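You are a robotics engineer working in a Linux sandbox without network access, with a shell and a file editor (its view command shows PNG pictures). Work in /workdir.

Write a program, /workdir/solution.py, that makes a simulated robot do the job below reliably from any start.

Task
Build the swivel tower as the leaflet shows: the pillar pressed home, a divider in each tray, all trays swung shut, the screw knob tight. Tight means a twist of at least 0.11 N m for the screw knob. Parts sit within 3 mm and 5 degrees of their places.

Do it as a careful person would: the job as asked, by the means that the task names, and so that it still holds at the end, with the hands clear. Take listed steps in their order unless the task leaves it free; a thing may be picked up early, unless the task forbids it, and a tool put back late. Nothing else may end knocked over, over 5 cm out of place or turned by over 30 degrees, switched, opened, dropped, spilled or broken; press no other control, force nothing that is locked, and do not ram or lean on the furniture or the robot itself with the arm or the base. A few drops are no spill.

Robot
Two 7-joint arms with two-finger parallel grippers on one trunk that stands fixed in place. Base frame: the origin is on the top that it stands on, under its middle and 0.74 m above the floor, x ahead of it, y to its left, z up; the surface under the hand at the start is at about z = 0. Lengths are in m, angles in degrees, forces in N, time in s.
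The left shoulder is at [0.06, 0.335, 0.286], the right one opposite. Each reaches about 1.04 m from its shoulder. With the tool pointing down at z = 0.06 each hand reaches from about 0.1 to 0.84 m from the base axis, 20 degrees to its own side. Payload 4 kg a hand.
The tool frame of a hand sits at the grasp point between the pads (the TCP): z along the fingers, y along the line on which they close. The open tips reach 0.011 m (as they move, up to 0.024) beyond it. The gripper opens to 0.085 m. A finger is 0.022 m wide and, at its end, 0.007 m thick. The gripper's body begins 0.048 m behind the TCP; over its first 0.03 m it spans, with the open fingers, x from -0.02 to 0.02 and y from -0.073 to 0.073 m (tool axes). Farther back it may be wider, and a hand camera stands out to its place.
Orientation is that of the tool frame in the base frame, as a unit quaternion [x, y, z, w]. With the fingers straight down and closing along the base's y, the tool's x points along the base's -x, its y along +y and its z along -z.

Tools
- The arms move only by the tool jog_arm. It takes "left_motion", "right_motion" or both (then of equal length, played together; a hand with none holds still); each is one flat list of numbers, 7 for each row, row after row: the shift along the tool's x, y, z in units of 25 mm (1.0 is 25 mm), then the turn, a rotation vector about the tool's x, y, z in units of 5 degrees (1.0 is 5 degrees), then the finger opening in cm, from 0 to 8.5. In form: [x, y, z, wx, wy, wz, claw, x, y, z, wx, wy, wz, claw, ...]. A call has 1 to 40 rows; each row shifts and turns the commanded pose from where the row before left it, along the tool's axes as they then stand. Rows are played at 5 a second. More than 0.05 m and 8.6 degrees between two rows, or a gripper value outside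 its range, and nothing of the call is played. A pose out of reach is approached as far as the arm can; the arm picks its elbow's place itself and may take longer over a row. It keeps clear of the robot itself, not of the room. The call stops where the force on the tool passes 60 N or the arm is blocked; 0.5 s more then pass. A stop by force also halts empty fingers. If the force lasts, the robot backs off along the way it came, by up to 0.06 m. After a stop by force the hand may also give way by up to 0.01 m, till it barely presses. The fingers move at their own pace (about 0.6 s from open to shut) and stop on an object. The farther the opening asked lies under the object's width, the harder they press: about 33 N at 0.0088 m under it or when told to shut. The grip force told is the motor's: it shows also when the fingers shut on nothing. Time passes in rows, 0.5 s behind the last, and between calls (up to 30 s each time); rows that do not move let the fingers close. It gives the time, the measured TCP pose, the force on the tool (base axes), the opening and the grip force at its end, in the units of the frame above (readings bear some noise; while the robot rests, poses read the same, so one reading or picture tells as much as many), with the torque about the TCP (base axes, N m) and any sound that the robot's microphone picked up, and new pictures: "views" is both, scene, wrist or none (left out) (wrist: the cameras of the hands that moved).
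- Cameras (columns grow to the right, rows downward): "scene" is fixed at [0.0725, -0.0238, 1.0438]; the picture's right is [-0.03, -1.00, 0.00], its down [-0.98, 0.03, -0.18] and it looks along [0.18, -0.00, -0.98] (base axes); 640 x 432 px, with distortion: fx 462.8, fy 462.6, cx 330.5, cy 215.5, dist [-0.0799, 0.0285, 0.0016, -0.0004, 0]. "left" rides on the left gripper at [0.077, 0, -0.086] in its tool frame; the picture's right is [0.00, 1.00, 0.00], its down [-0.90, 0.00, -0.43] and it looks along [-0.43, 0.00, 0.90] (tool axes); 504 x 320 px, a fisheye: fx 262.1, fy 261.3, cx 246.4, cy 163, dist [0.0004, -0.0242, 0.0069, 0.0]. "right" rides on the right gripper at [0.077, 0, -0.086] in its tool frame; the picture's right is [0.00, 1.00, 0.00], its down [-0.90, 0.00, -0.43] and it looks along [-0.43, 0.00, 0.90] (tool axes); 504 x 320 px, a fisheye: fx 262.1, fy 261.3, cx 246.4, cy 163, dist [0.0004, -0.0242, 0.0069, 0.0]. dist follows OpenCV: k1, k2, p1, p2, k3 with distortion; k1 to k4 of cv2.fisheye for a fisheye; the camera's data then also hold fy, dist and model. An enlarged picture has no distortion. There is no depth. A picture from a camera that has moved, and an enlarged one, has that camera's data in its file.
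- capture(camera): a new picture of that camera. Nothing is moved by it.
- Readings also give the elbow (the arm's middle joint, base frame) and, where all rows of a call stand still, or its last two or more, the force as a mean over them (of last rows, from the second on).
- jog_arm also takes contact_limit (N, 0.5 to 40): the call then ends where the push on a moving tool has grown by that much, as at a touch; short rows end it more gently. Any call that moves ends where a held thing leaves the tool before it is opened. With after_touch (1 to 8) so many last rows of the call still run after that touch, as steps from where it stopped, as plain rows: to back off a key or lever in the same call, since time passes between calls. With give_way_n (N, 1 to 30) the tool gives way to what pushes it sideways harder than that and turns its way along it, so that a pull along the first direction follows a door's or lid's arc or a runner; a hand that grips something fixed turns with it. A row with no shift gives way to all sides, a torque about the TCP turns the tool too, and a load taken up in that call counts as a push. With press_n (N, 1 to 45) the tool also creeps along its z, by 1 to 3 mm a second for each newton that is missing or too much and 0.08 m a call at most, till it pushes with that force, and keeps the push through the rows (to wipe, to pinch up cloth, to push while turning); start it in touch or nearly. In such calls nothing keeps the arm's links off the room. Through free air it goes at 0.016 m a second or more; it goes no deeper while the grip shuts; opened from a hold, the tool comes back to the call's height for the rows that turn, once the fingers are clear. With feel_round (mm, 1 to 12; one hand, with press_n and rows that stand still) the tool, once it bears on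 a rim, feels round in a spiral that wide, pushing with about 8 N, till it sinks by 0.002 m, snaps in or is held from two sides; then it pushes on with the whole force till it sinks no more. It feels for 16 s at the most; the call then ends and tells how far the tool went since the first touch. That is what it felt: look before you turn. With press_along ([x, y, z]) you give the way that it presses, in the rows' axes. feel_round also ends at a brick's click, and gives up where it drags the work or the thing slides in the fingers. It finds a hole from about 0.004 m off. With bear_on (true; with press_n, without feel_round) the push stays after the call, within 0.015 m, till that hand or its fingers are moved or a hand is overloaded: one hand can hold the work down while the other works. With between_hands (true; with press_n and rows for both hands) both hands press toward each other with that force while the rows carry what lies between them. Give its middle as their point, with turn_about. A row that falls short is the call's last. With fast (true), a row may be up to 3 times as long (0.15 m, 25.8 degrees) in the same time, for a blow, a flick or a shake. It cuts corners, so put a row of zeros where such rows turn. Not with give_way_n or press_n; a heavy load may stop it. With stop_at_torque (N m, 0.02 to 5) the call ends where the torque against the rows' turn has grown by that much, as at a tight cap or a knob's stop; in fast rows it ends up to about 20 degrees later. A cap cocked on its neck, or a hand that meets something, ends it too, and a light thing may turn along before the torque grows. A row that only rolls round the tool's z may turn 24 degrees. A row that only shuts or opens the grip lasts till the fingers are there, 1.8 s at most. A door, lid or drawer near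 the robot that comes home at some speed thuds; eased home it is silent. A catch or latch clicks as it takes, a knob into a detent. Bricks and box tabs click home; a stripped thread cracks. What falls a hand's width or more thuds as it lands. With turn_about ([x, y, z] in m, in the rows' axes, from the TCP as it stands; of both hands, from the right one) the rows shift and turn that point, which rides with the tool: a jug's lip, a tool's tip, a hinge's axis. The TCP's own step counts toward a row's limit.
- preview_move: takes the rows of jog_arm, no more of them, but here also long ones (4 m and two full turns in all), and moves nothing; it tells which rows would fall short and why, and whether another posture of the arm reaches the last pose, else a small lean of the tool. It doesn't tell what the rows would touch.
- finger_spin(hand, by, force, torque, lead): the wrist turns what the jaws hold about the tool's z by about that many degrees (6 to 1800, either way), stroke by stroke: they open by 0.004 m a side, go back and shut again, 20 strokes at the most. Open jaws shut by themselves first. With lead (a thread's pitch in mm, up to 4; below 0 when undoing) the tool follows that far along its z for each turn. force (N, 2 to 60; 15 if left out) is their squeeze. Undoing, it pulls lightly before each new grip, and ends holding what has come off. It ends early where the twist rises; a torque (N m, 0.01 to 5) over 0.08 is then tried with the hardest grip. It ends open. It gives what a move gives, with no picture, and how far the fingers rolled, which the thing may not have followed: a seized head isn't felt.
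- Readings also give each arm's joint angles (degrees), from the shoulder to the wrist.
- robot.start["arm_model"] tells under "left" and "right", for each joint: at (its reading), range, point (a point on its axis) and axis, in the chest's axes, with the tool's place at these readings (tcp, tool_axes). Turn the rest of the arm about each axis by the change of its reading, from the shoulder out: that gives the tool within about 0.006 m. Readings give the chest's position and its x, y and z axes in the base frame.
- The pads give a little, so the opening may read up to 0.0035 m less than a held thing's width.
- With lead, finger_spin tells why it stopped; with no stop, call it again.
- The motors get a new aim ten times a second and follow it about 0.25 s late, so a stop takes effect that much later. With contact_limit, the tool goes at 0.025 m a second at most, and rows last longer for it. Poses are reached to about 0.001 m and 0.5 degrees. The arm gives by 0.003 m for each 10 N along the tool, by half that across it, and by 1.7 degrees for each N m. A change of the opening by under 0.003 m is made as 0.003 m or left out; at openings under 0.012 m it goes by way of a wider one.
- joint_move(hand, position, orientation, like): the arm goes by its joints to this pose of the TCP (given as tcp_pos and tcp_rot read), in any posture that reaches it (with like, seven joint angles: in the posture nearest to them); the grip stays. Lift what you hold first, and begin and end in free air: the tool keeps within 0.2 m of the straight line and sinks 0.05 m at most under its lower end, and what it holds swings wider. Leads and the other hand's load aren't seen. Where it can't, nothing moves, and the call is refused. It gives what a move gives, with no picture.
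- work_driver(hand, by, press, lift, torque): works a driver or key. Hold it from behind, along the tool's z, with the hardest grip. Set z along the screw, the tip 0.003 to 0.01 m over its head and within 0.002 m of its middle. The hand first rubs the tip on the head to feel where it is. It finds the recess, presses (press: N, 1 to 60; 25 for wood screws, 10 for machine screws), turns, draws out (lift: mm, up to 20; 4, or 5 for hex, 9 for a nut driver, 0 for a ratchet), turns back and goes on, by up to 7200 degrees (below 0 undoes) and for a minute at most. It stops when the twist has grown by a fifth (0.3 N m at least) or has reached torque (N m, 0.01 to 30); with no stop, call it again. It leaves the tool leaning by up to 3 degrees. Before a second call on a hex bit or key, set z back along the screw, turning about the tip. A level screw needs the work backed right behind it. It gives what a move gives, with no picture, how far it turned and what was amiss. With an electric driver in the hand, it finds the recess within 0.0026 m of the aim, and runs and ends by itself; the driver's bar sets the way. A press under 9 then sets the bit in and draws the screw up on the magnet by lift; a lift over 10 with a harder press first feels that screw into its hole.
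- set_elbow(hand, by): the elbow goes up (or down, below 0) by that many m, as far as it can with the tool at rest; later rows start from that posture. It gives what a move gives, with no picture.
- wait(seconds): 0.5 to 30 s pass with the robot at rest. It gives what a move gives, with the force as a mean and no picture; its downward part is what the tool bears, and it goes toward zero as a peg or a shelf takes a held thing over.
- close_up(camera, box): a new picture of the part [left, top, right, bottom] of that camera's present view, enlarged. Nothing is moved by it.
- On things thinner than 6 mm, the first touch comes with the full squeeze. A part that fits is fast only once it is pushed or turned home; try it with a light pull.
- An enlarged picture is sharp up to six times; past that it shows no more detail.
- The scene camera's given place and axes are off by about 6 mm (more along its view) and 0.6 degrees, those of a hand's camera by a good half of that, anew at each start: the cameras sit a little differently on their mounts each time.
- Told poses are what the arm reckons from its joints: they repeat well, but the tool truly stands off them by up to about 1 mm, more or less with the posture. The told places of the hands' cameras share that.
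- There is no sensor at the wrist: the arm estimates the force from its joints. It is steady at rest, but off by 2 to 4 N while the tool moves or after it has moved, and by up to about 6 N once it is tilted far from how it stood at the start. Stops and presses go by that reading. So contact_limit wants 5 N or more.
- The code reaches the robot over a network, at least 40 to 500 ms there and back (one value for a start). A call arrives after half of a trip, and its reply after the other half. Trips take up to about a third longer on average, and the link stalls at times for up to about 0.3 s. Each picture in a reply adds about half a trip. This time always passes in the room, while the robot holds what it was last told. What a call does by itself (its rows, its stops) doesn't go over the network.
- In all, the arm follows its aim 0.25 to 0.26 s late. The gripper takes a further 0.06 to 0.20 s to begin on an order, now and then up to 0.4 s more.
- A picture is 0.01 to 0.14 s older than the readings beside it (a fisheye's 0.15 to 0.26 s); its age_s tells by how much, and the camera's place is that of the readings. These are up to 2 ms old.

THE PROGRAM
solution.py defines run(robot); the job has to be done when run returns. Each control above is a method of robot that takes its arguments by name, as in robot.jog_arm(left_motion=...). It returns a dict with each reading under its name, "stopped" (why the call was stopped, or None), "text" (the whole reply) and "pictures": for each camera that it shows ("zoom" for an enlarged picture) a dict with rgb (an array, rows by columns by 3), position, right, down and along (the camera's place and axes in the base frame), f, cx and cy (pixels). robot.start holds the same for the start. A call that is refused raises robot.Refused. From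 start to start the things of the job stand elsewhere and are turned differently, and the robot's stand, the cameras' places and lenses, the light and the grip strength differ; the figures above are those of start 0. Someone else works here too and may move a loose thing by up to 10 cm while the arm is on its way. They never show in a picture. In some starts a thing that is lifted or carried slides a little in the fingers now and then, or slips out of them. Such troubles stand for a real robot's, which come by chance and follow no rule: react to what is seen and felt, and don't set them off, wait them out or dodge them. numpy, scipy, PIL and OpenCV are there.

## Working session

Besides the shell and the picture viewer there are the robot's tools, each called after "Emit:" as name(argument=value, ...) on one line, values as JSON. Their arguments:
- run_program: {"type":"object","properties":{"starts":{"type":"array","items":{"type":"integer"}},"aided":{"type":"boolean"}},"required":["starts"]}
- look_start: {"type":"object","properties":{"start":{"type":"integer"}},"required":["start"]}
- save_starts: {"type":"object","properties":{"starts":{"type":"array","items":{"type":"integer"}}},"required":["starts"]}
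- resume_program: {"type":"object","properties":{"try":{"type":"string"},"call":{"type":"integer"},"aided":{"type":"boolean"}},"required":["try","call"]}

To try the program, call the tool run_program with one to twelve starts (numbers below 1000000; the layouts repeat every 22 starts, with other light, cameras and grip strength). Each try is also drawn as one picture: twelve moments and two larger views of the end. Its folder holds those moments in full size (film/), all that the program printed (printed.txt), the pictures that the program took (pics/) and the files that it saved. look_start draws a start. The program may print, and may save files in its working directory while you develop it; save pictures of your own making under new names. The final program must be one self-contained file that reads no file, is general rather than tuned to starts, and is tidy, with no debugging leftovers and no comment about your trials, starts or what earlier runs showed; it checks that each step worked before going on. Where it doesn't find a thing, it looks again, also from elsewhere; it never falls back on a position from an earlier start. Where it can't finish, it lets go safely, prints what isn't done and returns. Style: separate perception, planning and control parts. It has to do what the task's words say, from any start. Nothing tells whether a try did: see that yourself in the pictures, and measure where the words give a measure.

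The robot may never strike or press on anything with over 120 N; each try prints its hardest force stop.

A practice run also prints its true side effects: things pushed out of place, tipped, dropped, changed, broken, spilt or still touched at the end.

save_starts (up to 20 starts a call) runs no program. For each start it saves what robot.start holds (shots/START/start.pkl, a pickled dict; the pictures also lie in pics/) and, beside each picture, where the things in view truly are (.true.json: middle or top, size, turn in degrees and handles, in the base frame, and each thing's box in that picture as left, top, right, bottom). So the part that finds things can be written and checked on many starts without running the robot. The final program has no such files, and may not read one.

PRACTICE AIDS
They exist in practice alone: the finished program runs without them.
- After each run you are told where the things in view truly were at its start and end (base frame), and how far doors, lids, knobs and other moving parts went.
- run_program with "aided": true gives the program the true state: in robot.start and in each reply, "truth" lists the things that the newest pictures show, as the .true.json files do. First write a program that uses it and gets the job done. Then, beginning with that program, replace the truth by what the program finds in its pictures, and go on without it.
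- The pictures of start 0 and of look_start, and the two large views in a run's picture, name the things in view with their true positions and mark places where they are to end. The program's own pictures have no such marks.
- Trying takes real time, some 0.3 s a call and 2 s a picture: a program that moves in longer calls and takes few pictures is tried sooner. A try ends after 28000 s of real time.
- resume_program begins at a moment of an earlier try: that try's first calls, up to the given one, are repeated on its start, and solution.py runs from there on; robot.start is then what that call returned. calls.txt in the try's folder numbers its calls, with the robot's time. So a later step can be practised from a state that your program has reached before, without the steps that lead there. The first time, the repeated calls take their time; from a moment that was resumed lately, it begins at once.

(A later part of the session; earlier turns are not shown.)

```bash
cd /workdir; sed -n 1,460p src/30_perception.py
```

```text
# ======================================================================================
# Perception
# ======================================================================================

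SCORE, NOTHING = operator.itemgetter(0), (0, None)    # for pairs of a score and a thing


@dataclass(eq=False)
class Body:
    """A shape at a pose; fits move it along and about the axes of `pivot`, a pose within it."""
    shape: Shape
    pose: np.ndarray
    pivot: np.ndarray = field(default_factory=shift)

    @property
    def frame(self):
        return self.pose @ self.pivot

    def step(self, change):
        self.pose = self.frame @ nudge(change) @ inv(self.pivot)

    def solids(self):
        return [solid.moved(self.pose) for solid in self.shape.solids]

    def skin(self):
        return place(self.pose, self.shape.skin())


def assembly(shown, hidden=()):
    """One shape made of several bodies; the hidden ones add no outlines."""
    return Shape([], [solid for body in (*shown, *hidden) for solid in body.solids()],
                 [Piece(body.shape, body.pose) for body in shown])


@dataclass(eq=False)
class Mount:
    """How a camera truly sits against its told place, and how well that is known."""
    error: np.ndarray = field(default_factory=shift)
    weight: np.ndarray = field(
        default_factory=lambda: np.diag(in_metres([3.5] * 3 + [0.35] * 3) ** -2.0))

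    def pin(self, point, off):
        """Notes that a known point, given in the camera's frame, is seen `off` from its place."""
        self.error = self.error @ shift(*-off)
        lever = np.c_[np.eye(3), np.cross(np.eye(3), point).T]
        self.weight = self.weight + lever.T @ lever / (0.15 * MM) ** 2


def told_pose(picture):
    """The pose of the camera that took a picture: x to the right, y down, z along the view."""
    pose = shift(*picture["position"])
    pose[:3, :3] = Rotation.from_matrix(
        np.array([picture[axis] for axis in ("right", "down", "along")]).T).as_matrix()
    return pose


class Camera:
    """The lens of a picture at a told pose; `cover` holds the solids of the hand that carries it."""

    def __init__(self, picture, told, mount, cover):
        self.picture, self.told, self.mount, self.cover = picture, told, mount, cover
        self.size = np.array(picture["rgb"].shape[1::-1])
        self.fisheye = picture.get("model") == "fisheye"    # its centre counts from a pixel's corner
        self.centre = np.array([picture["cx"], picture["cy"]]) - 0.5 * self.fisheye

    @property
    def pose(self):
        return self.told @ self.mount.error

    def project(self, points):
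        """The pixels of points, and whether they lie in the picture."""
        picture, pose = self.picture, self.pose
        p = (points - pose[:3, 3]) @ pose[:3, :3]
        flat = p[..., :2] / np.maximum(p[..., 2:], 1e-3)
        square = (flat ** 2).sum(-1, keepdims=True) + 1e-12
        if self.fisheye:
            angle = np.arctan(np.sqrt(square))
            bend = np.polyval([*picture["dist"][::-1], 1], angle ** 2)
            flat = flat * angle * bend / np.sqrt(square)
        focal = [picture["f"], picture.get("fy", picture["f"])]
        pixels = flat * focal + self.centre
        inside = (pixels > 2).all(-1) & (pixels < self.size - 3).all(-1) & (square[..., 0] < 3.2)
        return pixels, inside

    def visible(self, points, solids=()):
        seen, eye = self.project(points)[1], self.pose[:3, 3]
        for solid in [*self.cover, *solids]:
            seen &= ~solid.hides(eye, points)
        return seen


class View(Camera):
    """A camera with the picture that it took."""

    def __init__(self, picture, mount, cover=()):
        super().__init__(picture, told_pose(picture), mount, cover)
        rgb = cv2.GaussianBlur(picture["rgb"].astype(np.float32), (0, 0), 0.6)
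        self.colours = np.dstack([rgb, rgb.min(2)])

    def read(self, pixels):
        """Red, green, blue and whiteness at a two-dimensional array of pixels."""
        return cv2.remap(self.colours, pixels.astype(np.float32), None, cv2.INTER_LINEAR,
                         borderMode=cv2.BORDER_REPLICATE)

    def colour(self, points, solids=()):
        """The median colour of the points in sight, or None if there are too few."""
        seen = self.visible(points, solids)
        if seen.sum() < 8:
            return None
        return np.median(self.read(self.project(points[seen])[0][None])[0, :, :3], axis=0)


class EdgeTrace:
    """The edges that a view shows across the visible samples of a body's outline."""
    STEP = 0.5

    def __init__(self, body, view, solids):
        self.view, self.body = view, body
        eye = place(inv(body.pose), view.pose[:3, 3])
        samples = body.shape.samples(eye)
        points = place(body.pose, samples[:, :3])
        seen = view.visible(points, [*solids, *body.solids()])
        along = samples[:, 3:6] @ body.pose[:3, :3].T
        pixels = view.project(points)[0]
        slope = np.stack([view.project(points + 1e-5 * axis)[0] - pixels
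                          for axis in np.eye(3)], -1) / 1e-5
        tangent = np.einsum("nij,nj->ni", slope, along)
        seen &= norm(tangent, axis=1) > 0.2 * norm(slope[:, 0], axis=1)
        self.total, self.count = len(samples), int(seen.sum())
        self.local, self.white = samples[seen, :3], samples[seen, 6]
        self.points, self.pixels, self.tangent = points[seen], pixels[seen], unit(tangent[seen])
        self.normal = self.tangent[:, ::-1] * [-1, 1]
        self.pull = np.einsum("ni,nij->nj", self.normal, slope[seen])

    def response(self, pose):
        """How far each edge moves, in pixels, per step of whatever has that pose."""
        pull = self.pull @ pose[:3, :3]
        return np.c_[pull, np.cross(place(inv(pose), self.points), pull)]

    def scan(self, reach):
        """Finds the edges within `reach` pixels: their offsets and strengths."""
        ticks = np.arange(-np.ceil(reach / self.STEP) - 3, np.ceil(reach / self.STEP) + 4)
        across = self.pixels[:, None] + (ticks * self.STEP)[:, None] * self.normal[:, None]
        left, middle, right = (self.view.read(across + side * self.tangent[:, None])
                               for side in (-1, 0, 1))
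        colour = (left + middle + right) / 3
        rise = colour[:, 2:] - colour[:, :-2]
        slant = norm((right - left)[:, 1:-1, :3], axis=2) / 2 / np.sqrt(3)
        size = np.where(self.white[:, None] == 0, norm(rise[..., :3], axis=2) / np.sqrt(3),
                        np.maximum(rise[..., 3] * -self.white[:, None], 0))
        before, peak, after = size[:, :-2], size[:, 1:-1], size[:, 2:]
        contrast = peak / (colour[:, 2:-2, :3].mean(2) + 25)
        strength = contrast ** 2 / (contrast ** 2 + 0.05 ** 2)
        strength *= peak ** 2 / (peak ** 2 + (2 * slant[:, 1:-1]) ** 2 + 1e-6)
        self.strength = np.where((peak > before) & (peak >= after), strength, 0)
        bend = np.minimum(before - 2 * peak + after, -1e-6)
        self.offset = (ticks[2:-2] + np.clip((before - after) / (2 * bend), -1, 1)) * self.STEP

    def nearest(self, blur):
        """For each sample, the offset and the weight of the likeliest edge."""
        weight = self.strength * np.exp(-0.5 * (self.offset / blur[:, None]) ** 2)
        best = np.arange(self.count), weight.argmax(1)
        return self.offset[best], weight[best]

    def blur(self, doubt):
        """A doubt in metres as pixels."""
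        return np.hypot(norm(self.pull, axis=1) * doubt, 0.6)

    def votes(self, steps, doubt):
        """The support of the edges for each of some small steps of the body."""
        moves = self.response(self.body.frame) @ steps.T
        self.scan(min(abs(moves).max(), 80) + 1)
        sigma = np.median(self.blur(doubt)) / self.STEP
        spread = cv2.GaussianBlur(self.strength.astype(np.float32), (2 * int(3 * sigma) + 1, 1),
                                  sigma) * sigma * np.sqrt(2 * np.pi)
        width = spread.shape[1]
        index = np.clip(np.rint(moves / self.STEP).astype(int) + width // 2, 0, width - 1)
        return np.take_along_axis(np.minimum(spread, 1), index, 1).sum(0)


def traces_of(body, views, solids):
    traces = (EdgeTrace(body, view, solids) for view in views)
    return [trace for trace in traces if trace.count >= 6]


def in_metres(six):
    """Three lengths in millimetres and three angles in degrees as metres and radians."""
    return np.array(six, float) * np.repeat([MM, np.pi / 180], 3)


def search(body, views, span, solids=(), ticks=15):
    """Moves a body to the best place on a grid of steps within `span` (mm and degrees)."""
    span = in_metres(span)
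    axes = [np.linspace(-s, s, ticks) if s else [0] for s in span]
    steps = np.array(list(itertools.product(*axes)))
    doubt = max(span[:3].max(), 0.04 * span[3:].max()) / (ticks - 1)
    traces = traces_of(body, views, solids)
    if traces:
        votes = sum(trace.votes(steps, doubt) for trace in traces)
        votes *= 1 - 0.03 * ((steps / np.maximum(span, 1e-9)) ** 2).sum(1)
        body.step(steps[votes.argmax()])


def refine(bodies, views, freedom, solids=(), mounts=(), doubts=(1.0, 0.6, 0.4, 0.25)):
    """Fits bodies to the edges next to their outlines, and with them the given mounts.

    `freedom` tells how far a body may be off along and about its axes (mm and degrees).
    """
    size = 6 * (len(bodies) + len(mounts))
    stiffness = np.diag(np.maximum(in_metres(freedom), 1e-7) ** -2.0)
    starts = [body.frame for body in bodies] + [mount.error for mount in mounts]
    priors = [stiffness] * len(bodies) + [mount.weight for mount in mounts]
    for doubt in doubts:
        matrix, vector = np.zeros((size, size)), np.zeros(size)
        now = [body.frame for body in bodies] + [mount.error for mount in mounts]
        for k, prior in enumerate(priors):
            matrix[6 * k:6 * k + 6, 6 * k:6 * k + 6] = prior
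            vector[6 * k:6 * k + 6] = prior @ step_between(now[k], starts[k])
        for k, body in enumerate(bodies):
            others = [s for other in bodies if other is not body for s in other.solids()]
            for trace in traces_of(body, views, [*solids, *others]):
                blur = trace.blur(doubt * MM)
                trace.scan(2.5 * blur.max())
                offset, weight = trace.nearest(blur)
                rows = np.zeros((trace.count, size))
                rows[:, 6 * k:6 * k + 6] = trace.response(body.frame)
                if trace.view.mount in mounts:
                    m = 6 * (len(bodies) + mounts.index(trace.view.mount))
                    rows[:, m:m + 6] = -trace.response(trace.view.pose)
                weight = weight / trace.blur(0.3 * MM) ** 2
                matrix += rows.T @ (rows * weight[:, None])
                vector += rows.T @ (offset * weight)
        step = np.linalg.solve(matrix, vector).reshape(-1, 6)
        for body, change in zip(bodies, step):
            body.step(change)
        for mount, change in zip(mounts, step[len(bodies):]):
            mount.error = mount.error @ nudge(change)


def support(body, view, solids=()):
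    """The share of a body's visible outline that lies on edges, and the share that is visible."""
    trace = EdgeTrace(body, view, solids)
    if trace.count < 6:
        return 0.0, 0.0
    blur = trace.blur(0.4 * MM)
    trace.scan(2 * blur.max())
    return trace.nearest(blur)[1].mean(), trace.count / trace.total


def agreement(body, views, solids=(), least_seen=0.4):
    """The mean support of the three best views that show enough of a body."""
    found = [support(body, view, solids) for view in views]
    shares = [share for share, seen in found if seen > least_seen]
    return np.mean(sorted(shares)[-3:]) if shares else 0.0


def hue_of(body, views, samples, solids=()):
    """The hue and the saturation at some samples of a body; None for both if none are in sight."""
    colours = [view.colour(place(body.pose, samples[:, :3]), solids) for view in views]
    colours = [colour / (colour.max() + 10) for colour in colours if colour is not None]
    if not colours:
        return None, None
    hue, saturation, _ = colorsys.rgb_to_hsv(*np.median(colours, axis=0))
    return 360 * hue, saturation


def has_colour(name, hue, saturation):
    """Whether a colour suits the named part."""
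    if hue is None:
        return False
    if name in TRAY_HUES:
        nearest = min(TRAY_HUES, key=lambda tray: abs(wrap(TRAY_HUES[tray] - hue)))
        return saturation > 0.2 and name == nearest
    if name == "lid":
        return 15 < hue < 50
    if name == "knob":
        return 0.1 < saturation < 0.75 and abs(wrap(hue - 5)) < 24
    return saturation < (0.15 if 20 < hue < 55 else 0.3)    # white rather than wood


def flute_shades(x, view, moved):
    """How much lighter a divider's wave is than the hollow beside it, at some places along it.

    `moved` takes points from the divider's frame to where they are to be read.
    """
    light, dark = (view.read(view.project(moved(np.c_[x, side * flute(x), 20 + 0 * x] * MM))[0])
                   [..., :3].mean(2) for side in (1, -1))
    return (light - dark) / (light + dark + 10)


def flute_contrast(divider, view, solids, steps):
    """For each small step of a divider, how plainly its flute shows and ends where it should."""
    def moved(points):
        points = place(inv(divider.pivot), points)
        return place(divider.frame, points + steps[:, None, :3] + np.cross(steps[:, None, 3:], points))

    x = np.arange(-44.5, 45)
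    x = x[(abs(flute(x)) > 0.6) & (abs(abs(x) - 37) > 1.2)]
    x = x[view.visible(place(divider.pose, np.c_[x, flute(x), 20 + 0 * x] * MM), solids)]
    if (abs(x) < 37).sum() < 12:
        return np.zeros(len(steps))
    contrast = flute_shades(x, view, moved)
    beyond = sum(np.maximum(contrast[:, side * x > 37].sum(1), 0) for side in (1, -1))
    return (contrast[:, abs(x) < 37].sum(1) - beyond) / (abs(x) < 37).sum()


def count_crests(dividers, views):
    """Moves a divider, as fitted to each view, along its flute till the flute's ends match.

    A flute that is moved by one crest looks the same on a divider that is turned round.
    """
    crests = CREST_AT + CREST_PITCH * np.arange(-4 - CREST_COUNT // 2, 5 + CREST_COUNT // 2)
    contrast = sum(flute_shades(crests + off, view, lambda points: place(divider.pose, [points]))[0]
                   for divider, view in zip(dividers, views) for off in (-0.5, 0, 0.5))
    count = np.convolve(contrast, np.ones(CREST_COUNT), "valid").argmax() - 4
    for divider in dividers:
        divider.pose = (divider.pose @ shift((CREST_AT + count * CREST_PITCH) * MM)
                        @ turn_z(180 * count) @ shift(-CREST_AT * MM))


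def summits(scores, width, count):
    """The rows and columns of the highest scores that have none higher next to them."""
    tops = np.argwhere(scores == cv2.dilate(scores, np.ones((width, width))))
    return tops[np.argsort(-scores[tuple(tops.T)])[:count]]


def best_of(found, least):
    """Of some pairs of a score and a thing, the best thing, unless it scores less than `least`."""
    score, thing = max(found, key=SCORE, default=NOTHING)
    return thing if score >= least else None


class Plan:
    """The directions of the edges that some views show, laid out on a level plane."""
    CELL = 2 * MM

    def __init__(self, views, height, region, solids=()):
        self.corner, far = np.array(region, float)
        coarse = np.ceil((far - self.corner) / (4 * self.CELL)).astype(int)
        x, y = (self.corner[k] + (4 * np.arange(coarse[k]) + 1.5) * self.CELL for k in (0, 1))
        points = np.dstack([*np.meshgrid(x, y), np.full(coarse[::-1], height)])
        total, self.field = 1e-3, 0
        for view in views:
            pixels = view.project(points)[0]
            detail = np.minimum(*(norm(np.gradient(pixels, axis=k), axis=2) for k in (0, 1))) / 4
            weight = view.visible(points, solids) * np.minimum(detail, 1.3) ** 3
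            weight = cv2.resize(cv2.erode(weight, None), None, fx=4, fy=4)[..., None]
            colour = view.read(cv2.resize(pixels, None, fx=4, fy=4))[..., :3]
            colour = cv2.GaussianBlur(np.log(colour + 20), (0, 0), 0.6)
            dx, dy = (cv2.Sobel(colour, -1, *order, scale=0.125) for order in ((1, 0), (0, 1)))
            xx, yy, xy = (cv2.transform(product, np.ones((1, 3)) / 3)
                          for product in (dx * dx, dy * dy, dx * dy))
            self.field += weight * np.dstack([yy - xx, -2 * xy]) / (xx + yy + 0.03 ** 2)[..., None]
            total += weight
        self.field = (self.field / total).astype(np.float32)

    def template(self, outline, yaw):
        """The cells of a turned outline and the directions expected there."""
        cells = np.rint(place(turn_z(yaw), outline[:, :3])[:, :2] / self.CELL).astype(int)
        x, y = place(turn_z(yaw), outline[:, 3:6]).T[:2]
        return cells, np.c_[x * x - y * y, 2 * x * y] / len(outline)

    def match(self, outline, yaw):
        """How well a turned outline fits at each cell."""
        cells, directions = self.template(outline, yaw)
        half = abs(cells).max()
        kernel = np.zeros((2 * half + 1, 2 * half + 1, 2), np.float32)
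        np.add.at(kernel, (cells[:, 1] + half, cells[:, 0] + half), directions)
        return sum(cv2.filter2D(self.field[..., k], -1, kernel[..., k],
                                borderType=cv2.BORDER_CONSTANT) for k in (0, 1))

    def peaks(self, outline, yaws, count):
        """The poses at which an outline fits best, the best first."""
        scores = np.array([self.match(outline, yaw) for yaw in yaws])
        return [shift(*self.corner + np.array([x, y]) * self.CELL)
                @ turn_z(yaws[scores[:, y, x].argmax()])
                for y, x in summits(scores.max(0), 15, count) if scores[:, y, x].max() > 0.15]

    def heading(self, outline, pose):
        """The pose, turned on the spot to where an outline fits best."""
        centre = np.rint((pose[:2, 3] - self.corner) / self.CELL).astype(int)

        def score(yaw):
            cells, directions = self.template(outline, yaw)
            column, row = np.clip(cells + centre, 0, np.array(self.field.shape[1::-1]) - 1).T
            return (self.field[row, column] * directions).sum()

        return shift(*pose[:3, 3]) @ turn_z(max(range(0, 360, 3), key=score))


class Finder:
    """Finds the parts that stand on the table, within a region that some views show."""

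    def __init__(self, views, region, solids=()):
        self.views, self.region, self.solids, self.plans = views, region, list(solids), {}

    def plan(self, height):
        if height not in self.plans:
            self.plans[height] = Plan(self.views, height * MM, self.region, self.solids)
        return self.plans[height]

    def settle(self, shape, pose, turning=4):
        """A body fitted on the table near a pose, and how well the views agree with it."""
        body = Body(shape, pose)
        views = sorted((view for view in self.views if view.visible(pose[None, :3, 3]).all()),
                       key=lambda view: norm(view.pose[:3, 3] - pose[:3, 3])
                       / view.picture["f"])[:4] or self.views
        search(body, views, (3, 3, 0, 0, 0, turning), self.solids, ticks=7)
        refine([body], views, (3, 3, 0, 0, 0, turning), self.solids, doubts=(0.8, 0.5, 0.3))
        return agreement(body, views, self.solids, 0.25), body

    def rims(self):
        return [Body(RIM, pose) for pose in self.plan(24).peaks(TRAY_RIM, [0], 5)]

    def find(self, name):
        """A thing by its name, or None."""
        if name in TRAY_HUES:
            return best_of([(score, body) for score, body in self.trays
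                            if has_colour(name, *hue_of(body, self.views, arc(18, 3)))], 0.33)
        return {"foot": self.foot, "rack": self.rack, "pillar": self.pillar, "lid": self.lid,
                "knob": self.knob}[name]()

    def trays(self):
        """What may be trays, each with its score."""
        plan = self.plan(24)
        return [self.settle(TRAY, plan.heading(TRAY_SLEEVE, pose))
                for pose in plan.peaks(TRAY_RIM, [0], 9)]

    def lid(self):
        plan = self.plan(6)
        found = [self.settle(LID, plan.heading(np.vstack(LID.edges[:-1]), pose))
                 for pose in plan.peaks(arc(42, 7), [0], 9)]
        return best_of([(score, body) for score, body in found
                        if has_colour("lid", *hue_of(body, self.views, arc(26, 7)))], 0.55)

    def foot(self, shape=FOOT):
        square = rectangle(125, 125, 15, corner=14.5)
        centre = shift(*-np.array(FOOT_MIDDLE) * MM)
        return best_of([self.settle(shape, pose @ turn_z(quarter) @ centre)
                        for pose in self.plan(15).peaks(square, range(0, 90, 5), 3)
                        for quarter in range(0, 360, 90)], 0.5)

    def rack(self):
        """The rack with its dividers; as it half matches a slot away, it is tried all along."""
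        _, rack = max((self.settle(RACK, pose)
                       for pose in self.plan(28).peaks(SLOT_LINES, range(0, 180, 6), 4)),
                      key=SCORE, default=NOTHING)
        full = assembly([Body(RACK, shift()), *(Body(DIVIDER, slot) for slot in SLOTS)])
        rack = rack and best_of([self.settle(full, rack.pose @ shift(y=y * MM), 2)
                                 for y in range(-78, 79, 6)], 0.3)
        return rack and Body(RACK, rack.pose)

    def pillar(self):
        """The pillar on its stand; the pose is that of the stand."""
        shape = assembly([Body(STAND, shift()), Body(PILLAR, shift(z=STAND_TOP))])
        return best_of([self.settle(shape, pose, 8)
                        for pose in self.plan(6).peaks(STAND_OUTLINE, range(0, 90, 10), 8)], 0.35)
```

```bash
cd /workdir; sed -n 461,885p src/30_perception.py
```

```text
    def knob(self):
        found = []
        for pose in self.plan(15).peaks(arc(14, 15, spacing=2), [0], 10):
            score, body = self.settle(KNOB, pose, 0)
            hue, saturation = hue_of(body, self.views, arc(10, 19, spacing=2))
            if has_colour("knob", hue, saturation):
                found.append((score * np.exp(-(wrap(hue - 5) / 24) ** 4), body))
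        return best_of(found, 0.3)


class Heap:
    """The edges that some views show at all heights of a region, to find a fallen part in."""
    CELL, LEVEL, LEVELS, BORDER, WAYS = 2 * Plan.CELL, 8 * MM, 24, 20, 8

    def __init__(self, views, region, solids):
        self.views, self.solids, self.corner = views, solids, np.r_[region[0], 0]
        fields = [Plan(views, level * self.LEVEL, region, solids).field
                  for level in range(self.LEVELS)]
        self.edges = []    # for each direction, the strength of the edges by level, y and x
        for angle in np.arange(self.WAYS) * 2 * np.pi / self.WAYS:
            along = np.float32([np.cos(angle), np.sin(angle)])
            maps = np.clip([cv2.dilate(field @ along, None)[::2, ::2] for field in fields], 0, 1)
            self.edges.append(np.pad(np.int16(255 * maps), ((0, 0), *[[self.BORDER] * 2] * 2)))

    @staticmethod
    def attitudes(looks):
        """Poses on the table that bring each side of a part to the top."""
        for tilt in range(36, 91, 18) if looks.spin == 180 else range(0, 181, 18):
            count = max(1, 2 * round(looks.spin * np.sin(np.radians(tilt)) / 40))
            for spin in np.arange(count) * looks.spin / count:
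                pose = turn_y(tilt) @ turn_z(spin) @ inv(looks.shape.middle())
                yield shift(z=-place(pose, looks.shape.skin())[:, 2].min()) @ pose

    def peaks(self, looks, attitude, top, wanted):
        """The best scores and poses of a part in one attitude that rests no higher than `top`."""
        eye = place(inv(attitude), (0, 0, 0.4))
        samples = looks.shape.samples(eye)
        samples = samples[~np.any([s.hides(eye, samples[:, :3]) for s in looks.shape.solids], 0)
                          & (abs(samples[:, 3:6] @ attitude[2, :3]) < 0.8)]
        count = min(len(samples), 48)
        samples = np.vstack([samples[np.arange(count) * len(samples) // count], *looks.voids])
        points, along = place(attitude, samples[:, :3]), samples[:, 3:6] @ attitude[:3, :3].T
        levels = np.rint(points[:, 2] / self.LEVEL).astype(int).clip(0)
        yaws = np.linspace(0, 360, int(900 * norm(points[:, :2], axis=1).max()), endpoint=False)
        size = np.array(self.edges[0].shape) - [levels.max(), 2 * self.BORDER, 2 * self.BORDER]
        size[0] = min(size[0], top / self.LEVEL + 2)
        scores = np.zeros((len(yaws), *size), np.int16)
        for score, yaw in zip(scores, yaws):
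            cells = np.rint(place(turn_z(yaw), points) / self.CELL).astype(int) + self.BORDER
            ways = (np.arctan2(along[:, 1], along[:, 0]) / np.pi + yaw / 180) * self.WAYS
            for k, ((x, y, _), z, way) in enumerate(zip(cells, levels, ways)):
                edges = self.edges[round(way) % self.WAYS]
                edges = edges[z:z + size[0], y:y + size[1], x:x + size[2]]
                score += edges if k < count else -edges
        best = scores.max((0, 1))
        for y, x in summits(best, 7, wanted):
            yaw, z = np.unravel_index(scores[..., y, x].argmax(), scores.shape[:2])
            spot = self.corner + [x * self.CELL, y * self.CELL, z * self.LEVEL]
            yield best[y, x] / count, shift(*spot) @ turn_z(yaws[yaw]) @ attitude

    def guesses(self, name, looks, top):
        """The poses near which a part may lie, the likeliest first."""
        attitudes = list(self.attitudes(looks))
        peaks = [peak for pose in attitudes
                 for peak in self.peaks(looks, pose, top, max(5, 400 // len(attitudes)))]
        bodies = (Body(looks.shape, pose) for _, pose in sorted(peaks, key=SCORE, reverse=True))
        poses = (body.pose for body in bodies if rests(body, self.solids, 10 * MM)
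                 and shows_colour(name, body, looks, self.views, self.solids))
        return list(itertools.islice(poses, 40))


def flute_peaks(views, region, height):
    """The poses of upright dividers whose flutes some views may show near a height, best first."""
    xs, ys = (np.arange(*span, MM) for span in np.transpose(region))
    points = np.dstack([*np.meshgrid(xs, ys), np.full((len(ys), len(xs)), height)])
    shades = [np.log(view.read(view.project(points)[0])[..., :3].mean(2) + 15) for view in views]
    kernel, yaws, scores = np.zeros((75, 75)), np.arange(0, 180, 2.5), []
    kernel[38], kernel[36] = np.outer((1, -1), flute(np.arange(-37, 38)))
    for yaw in yaws:
        turned = cv2.warpAffine(kernel, cv2.getRotationMatrix2D((37, 37), -yaw, 1), (75, 75))
        scores.append(sum(cv2.dilate(cv2.filter2D(shade, -1, turned - turned.mean()),
                                     np.ones((7, 7))) for shade in shades))
    scores = np.array(scores)
    return [shift(xs[x], ys[y], height - 0.02) @ turn_z(yaws[scores[:, y, x].argmax()])
            for y, x in summits(scores.max(0), 9, 2000)]


def in_line(pose, other):
    """Whether two dividers stand in one line, so that their flutes may be the same one."""
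    ends = abs(place(inv(other) @ pose, [(-0.03, 0, 0.02), (0.03, 0, 0.02)]) - [0, 0, 0.02])
    return ends[:, 1].max() < 6 * MM and ends[:, 0].min() < 0.04 and ends[:, 2].max() < 0.015


def crossing(eyes, points):
    """The point nearest to the sight lines from some eyes through some points."""
    rays = unit(points - eyes)
    across = np.eye(3) - rays[:, :, None] * rays[:, None]
    return np.linalg.solve(across.sum(0), np.einsum("nij,nj->i", across, eyes))


def locate_flute(pose, views, solids):
    """Places a divider by its flute in two or more views; gives the contrast and the pose."""
    def fitted(pose, span=(4, 6, 0, 0, 0, 4)):
        dividers = [Body(DIVIDER, pose) for _ in views]
        contrasts = [fit_divider(*pair, solids, span) for pair in zip(dividers, views)]
        return np.array(contrasts), dividers

    top = shift(z=0.02)
    pitched = (fitted(pose @ top @ turn_y(pitch) @ inv(top)) for pitch in (0, 15, -15, 27, -27))
    contrasts, dividers = max(pitched, key=lambda fit: fit[0].sum())
    count_crests(dividers, views)
    contrasts, dividers = fitted(dividers[contrasts.argmax()].pose, (3, 6, 0, 0, 0, 2.4))
    count_crests(dividers, views)
    plain = contrasts > 0.6 * contrasts.max()
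    if plain.sum() < 2:
        return 0.0, pose
    eyes = np.array([view.pose[:3, 3] for view in views])[plain]
    ends = np.array([place(d.pose @ top, [(-0.037, 0, 0), (0.037, 0, 0)]) for d in dividers])[plain]
    first, last = crossing(eyes, ends[:, 0]), crossing(eyes, ends[:, 1])
    x, y, z = unit(last - first)
    return contrasts[plain].mean(), (shift(*(first + last) / 2) @ turn([0, 0, np.arctan2(y, x)])
                                     @ turn([0, -np.arcsin(z), 0]) @ inv(top))


def standing_divider(views, region, heights, solids, known):
    """The evidence for the plainest flute, other than those of known dividers, and its pose."""
    found = []
    for height in heights:
        tried = []
        for pose in flute_peaks(views, region, height):
            if (len(tried) < 3 and not any(in_line(pose, other) for other in known + tried)
                    and clearance(place(pose, (0, 0, 0.02)), solids) > -3 * MM):
                tried.append(pose)
        found += [locate_flute(pose, views, solids) for pose in tried]
    return max(((10 * contrast, pose) for contrast, pose in found
                if not any(in_line(pose, other) for other in known)), key=SCORE, default=NOTHING)


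def spread(body):
    return np.vstack([solid.surface(5 * MM) for solid in body.solids()])


def rests(body, solids, leeway):
    """Whether a body lies on the table or on some solids, give or take a leeway."""
    points = spread(body)
    lowest = points[:, 2].min()
    return lowest > -leeway and min(lowest, clearance(points, solids)) < leeway


def shows_colour(name, body, looks, views, solids):
    return has_colour(name, *hue_of(body, views, looks.patches, [*solids, *body.solids()]))


def stands_out(body, views, solids):
    """The share of a white outline along which the inside is clearly the whiter side."""
    found = [np.zeros(1)]
    for trace in traces_of(body, views, solids):
        out = trace.normal * (2 * MM * trace.white * norm(trace.pull, axis=1))[:, None]
        outer, inner = trace.view.read(trace.pixels + [out, -out])[..., 3]
        found.append(inner > 1.12 * outer)
    return np.concatenate(found).mean()


def looks_right(name, body, looks, views, solids):
    """Whether a body has the colour of the named part, and a divider's face stands out white."""
    if looks is LOOKS[DIVIDER] and min(stands_out(body, views, solids),
                                       agreement(body, views, solids, 0.1) + 0.05) < 0.78:
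        return False
    return shows_colour(name, body, looks, views, solids)


def evidence(body, views, solids):
    """How surely views show a body: the more of its outline they bear out, the surer."""
    found = [np.zeros(1)]
    for trace in traces_of(body, views, solids):
        blur = trace.blur(0.4 * MM)
        trace.scan(2 * blur.max())
        found.append(trace.nearest(blur)[1] - 0.35)
    found = np.concatenate(found)
    return found.sum() / np.sqrt(len(found))


class Scene:
    """Where the things of the job are: loose ones on the table, built ones on the foot."""

    def __init__(self):
        self.foot = None      # the pose of the tower
        self.fixed = {}       # the stand and the rack
        self.loose = {}
        self.built = {}       # with poses in the tower's frame, in the order of building

    def tower(self, but=None, bare=False):
        """The foot with what is built on it, as one body; a bare one shows foot and pillar only."""
        parts = [body for name, body in self.built.items() if name != but]
        layers = [body for body in parts if body.shape in (TRAY, LID) and not bare]
        shown = [Body(FOOT, shift()), *(body for body in parts if body.shape is PILLAR)]
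        shown += layers[-1:]
        return Body(assembly(shown, [body for body in parts if body not in shown]), self.foot)

    def track(self, view, solids=(), turns=(0,)):
        """Finds the tower a little off its noted place, perhaps turned round its rod."""
        shape, solids = self.tower().shape, [*solids, *self.on_table()]
        guesses = [Body(shape, self.foot @ swung(angle)) for angle in turns]
        self.foot = levelled(max(guesses, key=lambda g: fit_on_table(g, [view], solids, 6, 5)).pose)

    def refit(self, views, solids, pivot):
        """Fits the tower closely at a point, then its top tray; gives the views' agreement."""
        base, solids = self.tower(bare=True), solids + self.on_table()
        base.pose, base.pivot = levelled(self.foot), shift(*pivot)
        refine([base], views, (2, 2, 1, 0.25, 0.25, 2), solids, doubts=(1, 0.6, 0.4, 0.25, 0.2))
        self.foot = levelled(base.frame, base.frame[2, 3]) @ inv(base.pivot)
        name = self.open_tray()
        if name:
            noted = self.built[name].pose
            tray = Body(TRAY, self.foot @ swung(yaw_of(noted), noted[2, 3]), ROD)
            others = solids + self.tower(name).solids()
            search(tray, views, (0, 0, 0, 0, 0, 6), others, ticks=25)
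            refine([tray], views[-1:], (0.7, 0.7, 0.5, 0, 0, 2), others)
            self.built[name].pose = levelled(inv(self.foot) @ tray.pose, noted[2, 3])
        return agreement(base, views, solids, 0.1)

    def seat(self, step):
        """Where a part belongs; a divider goes where its tray has swung to."""
        if step.kind.shape is DIVIDER:
            return self.foot @ self.built[self.open_tray()].pose @ shift(z=TRAY_FLOOR)
        return self.foot @ step.seat

    def on_table(self, but=None):
        """The solids of all that is not in the tower."""
        bodies = [body for name, body in {**self.fixed, **self.loose}.items() if name != but]
        return [solid for body in bodies for solid in body.solids()]

    def solids(self, but=None):
        return self.on_table(but) + ([] if self.foot is None else self.tower(but).solids())

    def calibrate(self, views):
        """Gives some views from one place a mount of their own, fitted to the known things."""
        mount = replace(views[0].mount)
        for view in views:
            view.mount = mount
        bodies = [Body(body.shape, body.pose) for body in
                  (self.tower(), *self.fixed.values(), *self.loose.values())
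                  if body.shape is not DIVIDER]
        refine(bodies, views, (2, 2, 0, 0, 0, 2), mounts=[mount], doubts=(2, 1.2, 0.7, 0.4))

    def strays(self, name, shape, views, solids, near, reach, poses=()):
        """How some close views show a part lying within `reach` of a place, the surest way first.

        To bear out poses that were guessed before, the views must show it more plainly.
        """
        self.calibrate(views)
        region, solids = [near[:2, 3] - reach, near[:2, 3] + reach], solids + self.solids()
        top = max(body.pose[2, 3] for body in (Body(FOOT, shift(z=FOOT_TOP)),
                                               *self.built.values())) + TRAY_HEIGHT
        known = [body.pose for body in self.loose.values() if body.shape is shape]
        guesses = Heap(views, region, solids).guesses(name, LOOKS[shape], top)
        found = [fit_stray(name, shape, [*poses, *guesses], views, solids, known)]
        if shape is DIVIDER:
            by_tower = apart(near, self.foot) < reach + 0.05
            heights = [0.027, *[top + 2 * MM, top + 17 * MM] * bool(by_tower)]
            found.append(standing_divider(views, region, heights, solids, known))
        return [tidied(Body(shape, pose)) for score, pose in sorted(found, key=SCORE, reverse=True)
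                if score >= (3 if poses else 1.5)]

    def open_tray(self):
        """The name of the top tray, unless there is none or the lid is on it."""
        layers = [name for name, body in self.built.items() if body.shape in (TRAY, LID)]
        return layers[-1] if layers and layers[-1] in TRAY_HUES else None

    def set_rack(self, rack, names):
        """Notes the rack, with its y toward the stand, and the named dividers in its slots."""
        toward = place(inv(rack.pose), self.fixed["stand"].pose[:3, 3])
        rack.pose = rack.pose @ turn_z(0 if toward[1] > 0 else 180)
        self.fixed["rack"] = rack
        for slot, name in zip(SLOTS, names):
            self.loose[name] = Body(DIVIDER, rack.pose @ slot)

    def pass_over(self, name):
        """Leaves a divider till last, as all are alike; tells whether another took its turn."""
        names = [name] + [other for other, body in self.loose.items()
                          if other != name and body.shape is self.loose[name].shape is DIVIDER]
        bodies = [self.loose[other] for other in names]
        self.loose.update(zip(names, bodies[1:] + bodies[:1]))
        return len(names) > 1

    def bench(self):
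        """The frame of the work place: at the stand, and turned like the rack."""
        return shift(*self.fixed["stand"].pose[:3, 3]) @ turn_z(yaw_of(self.fixed["rack"].pose))


def calibrate_on_pads(pictures, eye, mount, gap):
    """Pins a hand camera's mount by where its pictures show the pads; `eye` is its told pose."""
    views = [View(picture, mount) for picture in pictures]
    for view in views:
        view.told = eye
    pads = Body(pad_outline(gap), shift())
    search(pads, views, (9, 9, 9, 0, 0, 0), ticks=19)
    refine([pads], views, (3, 3, 3, 0.3, 0.3, 0.3))
    if agreement(pads, views) > 0.5:
        mount.pin(inv(eye)[:3, 3], pads.pose[:3, 3] @ eye[:3, :3])


def fit_on_table(body, views, solids, span=6, turning=4):
    """Fits a body that stands level within `span` mm of its pose; gives the views' agreement."""
    search(body, views, (span, span, 0, 0, 0, turning), solids, ticks=13)
    refine([body], views, (3, 3, 0.5, 0.2, 0.2, turning), solids)
    return agreement(body, views, solids, 0.12)


def fit_turnable(body, views, solids):
    """Fits a tray or the lid: first its middle, then its turn."""
    fit_on_table(body, views, solids, 7, 0)
    ears = body.shape.marks()
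    turned = [Body(ears, body.pose @ turn_z(angle)) for angle in (0, -12, 12, -24, 24)]
    best = max(turned, key=lambda guess: fit_on_table(guess, views, solids, 0, 7))
    body.pose = body.pose @ turn_z(yaw_of(inv(body.pose) @ best.pose))
    refine([body], views, (3, 3, 0.5, 0.2, 0.2, 4), solids)
    return min(agreement(body, views, solids, 0.12),
               agreement(Body(ears, body.pose), views, solids, 0.12) + 0.1)


def fit_in_tower(body, views, solids):
    """Fits a part that may sit a little high, askew or turned on the tower."""
    turning, tipping = 8 * (body.shape in (TRAY, LID)), 2 * (body.shape is not KNOB)
    search(body, views, (3, 3, 3, 0, 0, turning), solids, ticks=7)
    refine([body], views, (2, 2, 1.5, tipping, tipping, turning), solids,
           doubts=(1.5, 1, 0.7, 0.4, 0.25))
    return agreement(body, views, solids, 0.1)


def fit_divider(body, view, solids, span):
    """Fits a divider within `span` (mm and degrees) of its pose; gives its flute's contrast."""
    start, coarse = body.frame, np.array([1, 0.6, 1, 1, 2, 0.8])
    likely = in_metres((3, 6, 1.5, 1, 1.5, 3))
    for span, ticks in ((span, coarse), (np.minimum(span, coarse), coarse / 4)):
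        axes = [np.linspace(-s, s, 2 * int(np.ceil(s / tick)) + 1) for s, tick in zip(span, ticks)]
        steps = in_metres(list(itertools.product(*axes)))
        contrast = flute_contrast(body, view, solids, steps)
        far = np.log1p(((steps + step_between(start, body.frame)) / likely) ** 2).sum(1)
        best = np.argmax((contrast + 0.01) * (1 - 0.05 * far))
        body.step(steps[best])
    return contrast[best]


def fit_in_hand(body, view):
    """Fits a part whose pivot lies between the pads, where it may have slid and swung."""
    if body.shape is DIVIDER:
        view = View(view.picture, view.mount)    # the top edge shows between the fingers
        return fit_divider(body, view, [], (6, 2.4, 4, 0, 10, 0)) > 0.14
    across, along = (0, 2.4, 0, 3, 0, 3), (5, 0, 3, 0, 9, 0)
    orders, freedom = ([], [across, along], [along, across], [along]), (2, 0.8, 1.5, 1.5, 2.5, 2)
    if body.shape is KNOB:
        orders, freedom = ([(4, 2.4, 0, 0, 0, 0)],), (2, 0.8, 0.2, 0, 0, 0)
    guesses = [Body(body.shape, body.pose, body.pivot) for _ in orders]
    for guess, order in zip(guesses, orders):
        for span in order:
            search(guess, [view], span, ticks=17)
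        for doubts in ((2, 1.5, 1.0, 0.6), (1.0, 0.7, 0.5, 0.3, 0.2)):
            if body.shape in (TRAY, LID):
                marks = Body(body.shape.marks(), guess.pose)
                search(marks, [view], (0, 0, 0, 0, 0, 7), ticks=29)
                guess.pose = marks.pose
            refine([guess], [view], freedom, doubts=doubts)
    body.pose = max(guesses, key=lambda guess: agreement(guess, [view], [], 0.08)).pose
    return agreement(body, [view], [], 0.08) > 0.4


def has_fallen(pose):
    return tilt_of(pose) > 2


def fit_stray(name, shape, poses, views, solids, known):
    """The evidence for a part, other than the known ones, near one of some poses, and its pose."""
    looks, middle = LOOKS[shape], shape.middle()
    tipping = np.degrees(9 * MM / np.ptp(shape.skin(), axis=0).max())

    def fitted(pose):
        body = Body(looks.shape, pose, middle)
        search(body, views, (6, 6, 6, 0, 0, 0), solids, ticks=7)
        search(body, views, (2, 2, 2, tipping, tipping, 0), solids, ticks=5)
        refine([body], views, (5, 5, 5, 10, 10, 10), solids, doubts=(2, 1.4, 1, 0.7, 0.4, 0.3))
        plain = (all(norm((body.frame - other @ middle)[:3, 3]) > 6 * MM for other in known)
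                 and rests(body, solids, 6 * MM) and looks_right(name, body, looks, views, solids))
        score = evidence(body, views, solids) + 0.3 * body.pose[2, 2]    # if in doubt, upright
        return score if plain else -np.inf, body.pose

    found, places = sorted(map(fitted, poses), key=SCORE, reverse=True), []
    for _, pose in list(found):
        if len(places) < 3 and all(apart(pose @ middle, other) > 0.012 for other in places):
            places.append(pose @ middle)
            found += [fitted(pose @ twin) for twin in looks.twins]
    score, pose = max(found, key=SCORE, default=NOTHING)
    return (score, settled(Body(shape, pose), solids)) if score > 0 else NOTHING


def fit_fallen(name, body, view, solids):
    """Moves a part that lies anyhow a little over the table; tells whether a view shows it."""
    looks, middle = LOOKS[body.shape], (body.pose @ body.shape.middle())[:3, 3]
    guess = Body(looks.shape, body.pose, inv(body.pose) @ shift(*middle))
    search(guess, [view], (4, 4, 0, 0, 0, 3), solids, ticks=9)
    refine([guess], [view], (3, 3, 0.5, 1, 1, 3), solids, doubts=(1.4, 1, 0.7, 0.5, 0.3))
    body.pose = guess.pose
    return agreement(guess, [view], solids, 0.1) > 0.45 and looks_right(name, guess, looks, [view], solids)


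def settled(body, solids):
    """The pose of a body, moved a little up or down till it just touches what it lies on."""
    points = spread(body)

    def loss(rise):
        moved = points + [0, 0, rise]
        return abs(min(moved[:, 2].min(), clearance(moved, solids))) + 0.1 * abs(rise)

    return shift(z=min(np.linspace(-2.5, 2.5, 21) * MM, key=loss)) @ body.pose


def tidied(body):
    """A found part, set level if it nearly is; a round one is turned so that its y lies level."""
    pose = body.pose
    if tilt_of(pose) < 5:
        pose = levelled(pose, pose[2, 3] * (pose[2, 3] > 3 * MM))
    elif LOOKS[body.shape].spin == 0:
        pose = pose @ turn([0, 0, np.arctan2(pose[2, 1], pose[2, 0])])
    return Body(body.shape, pose)
```

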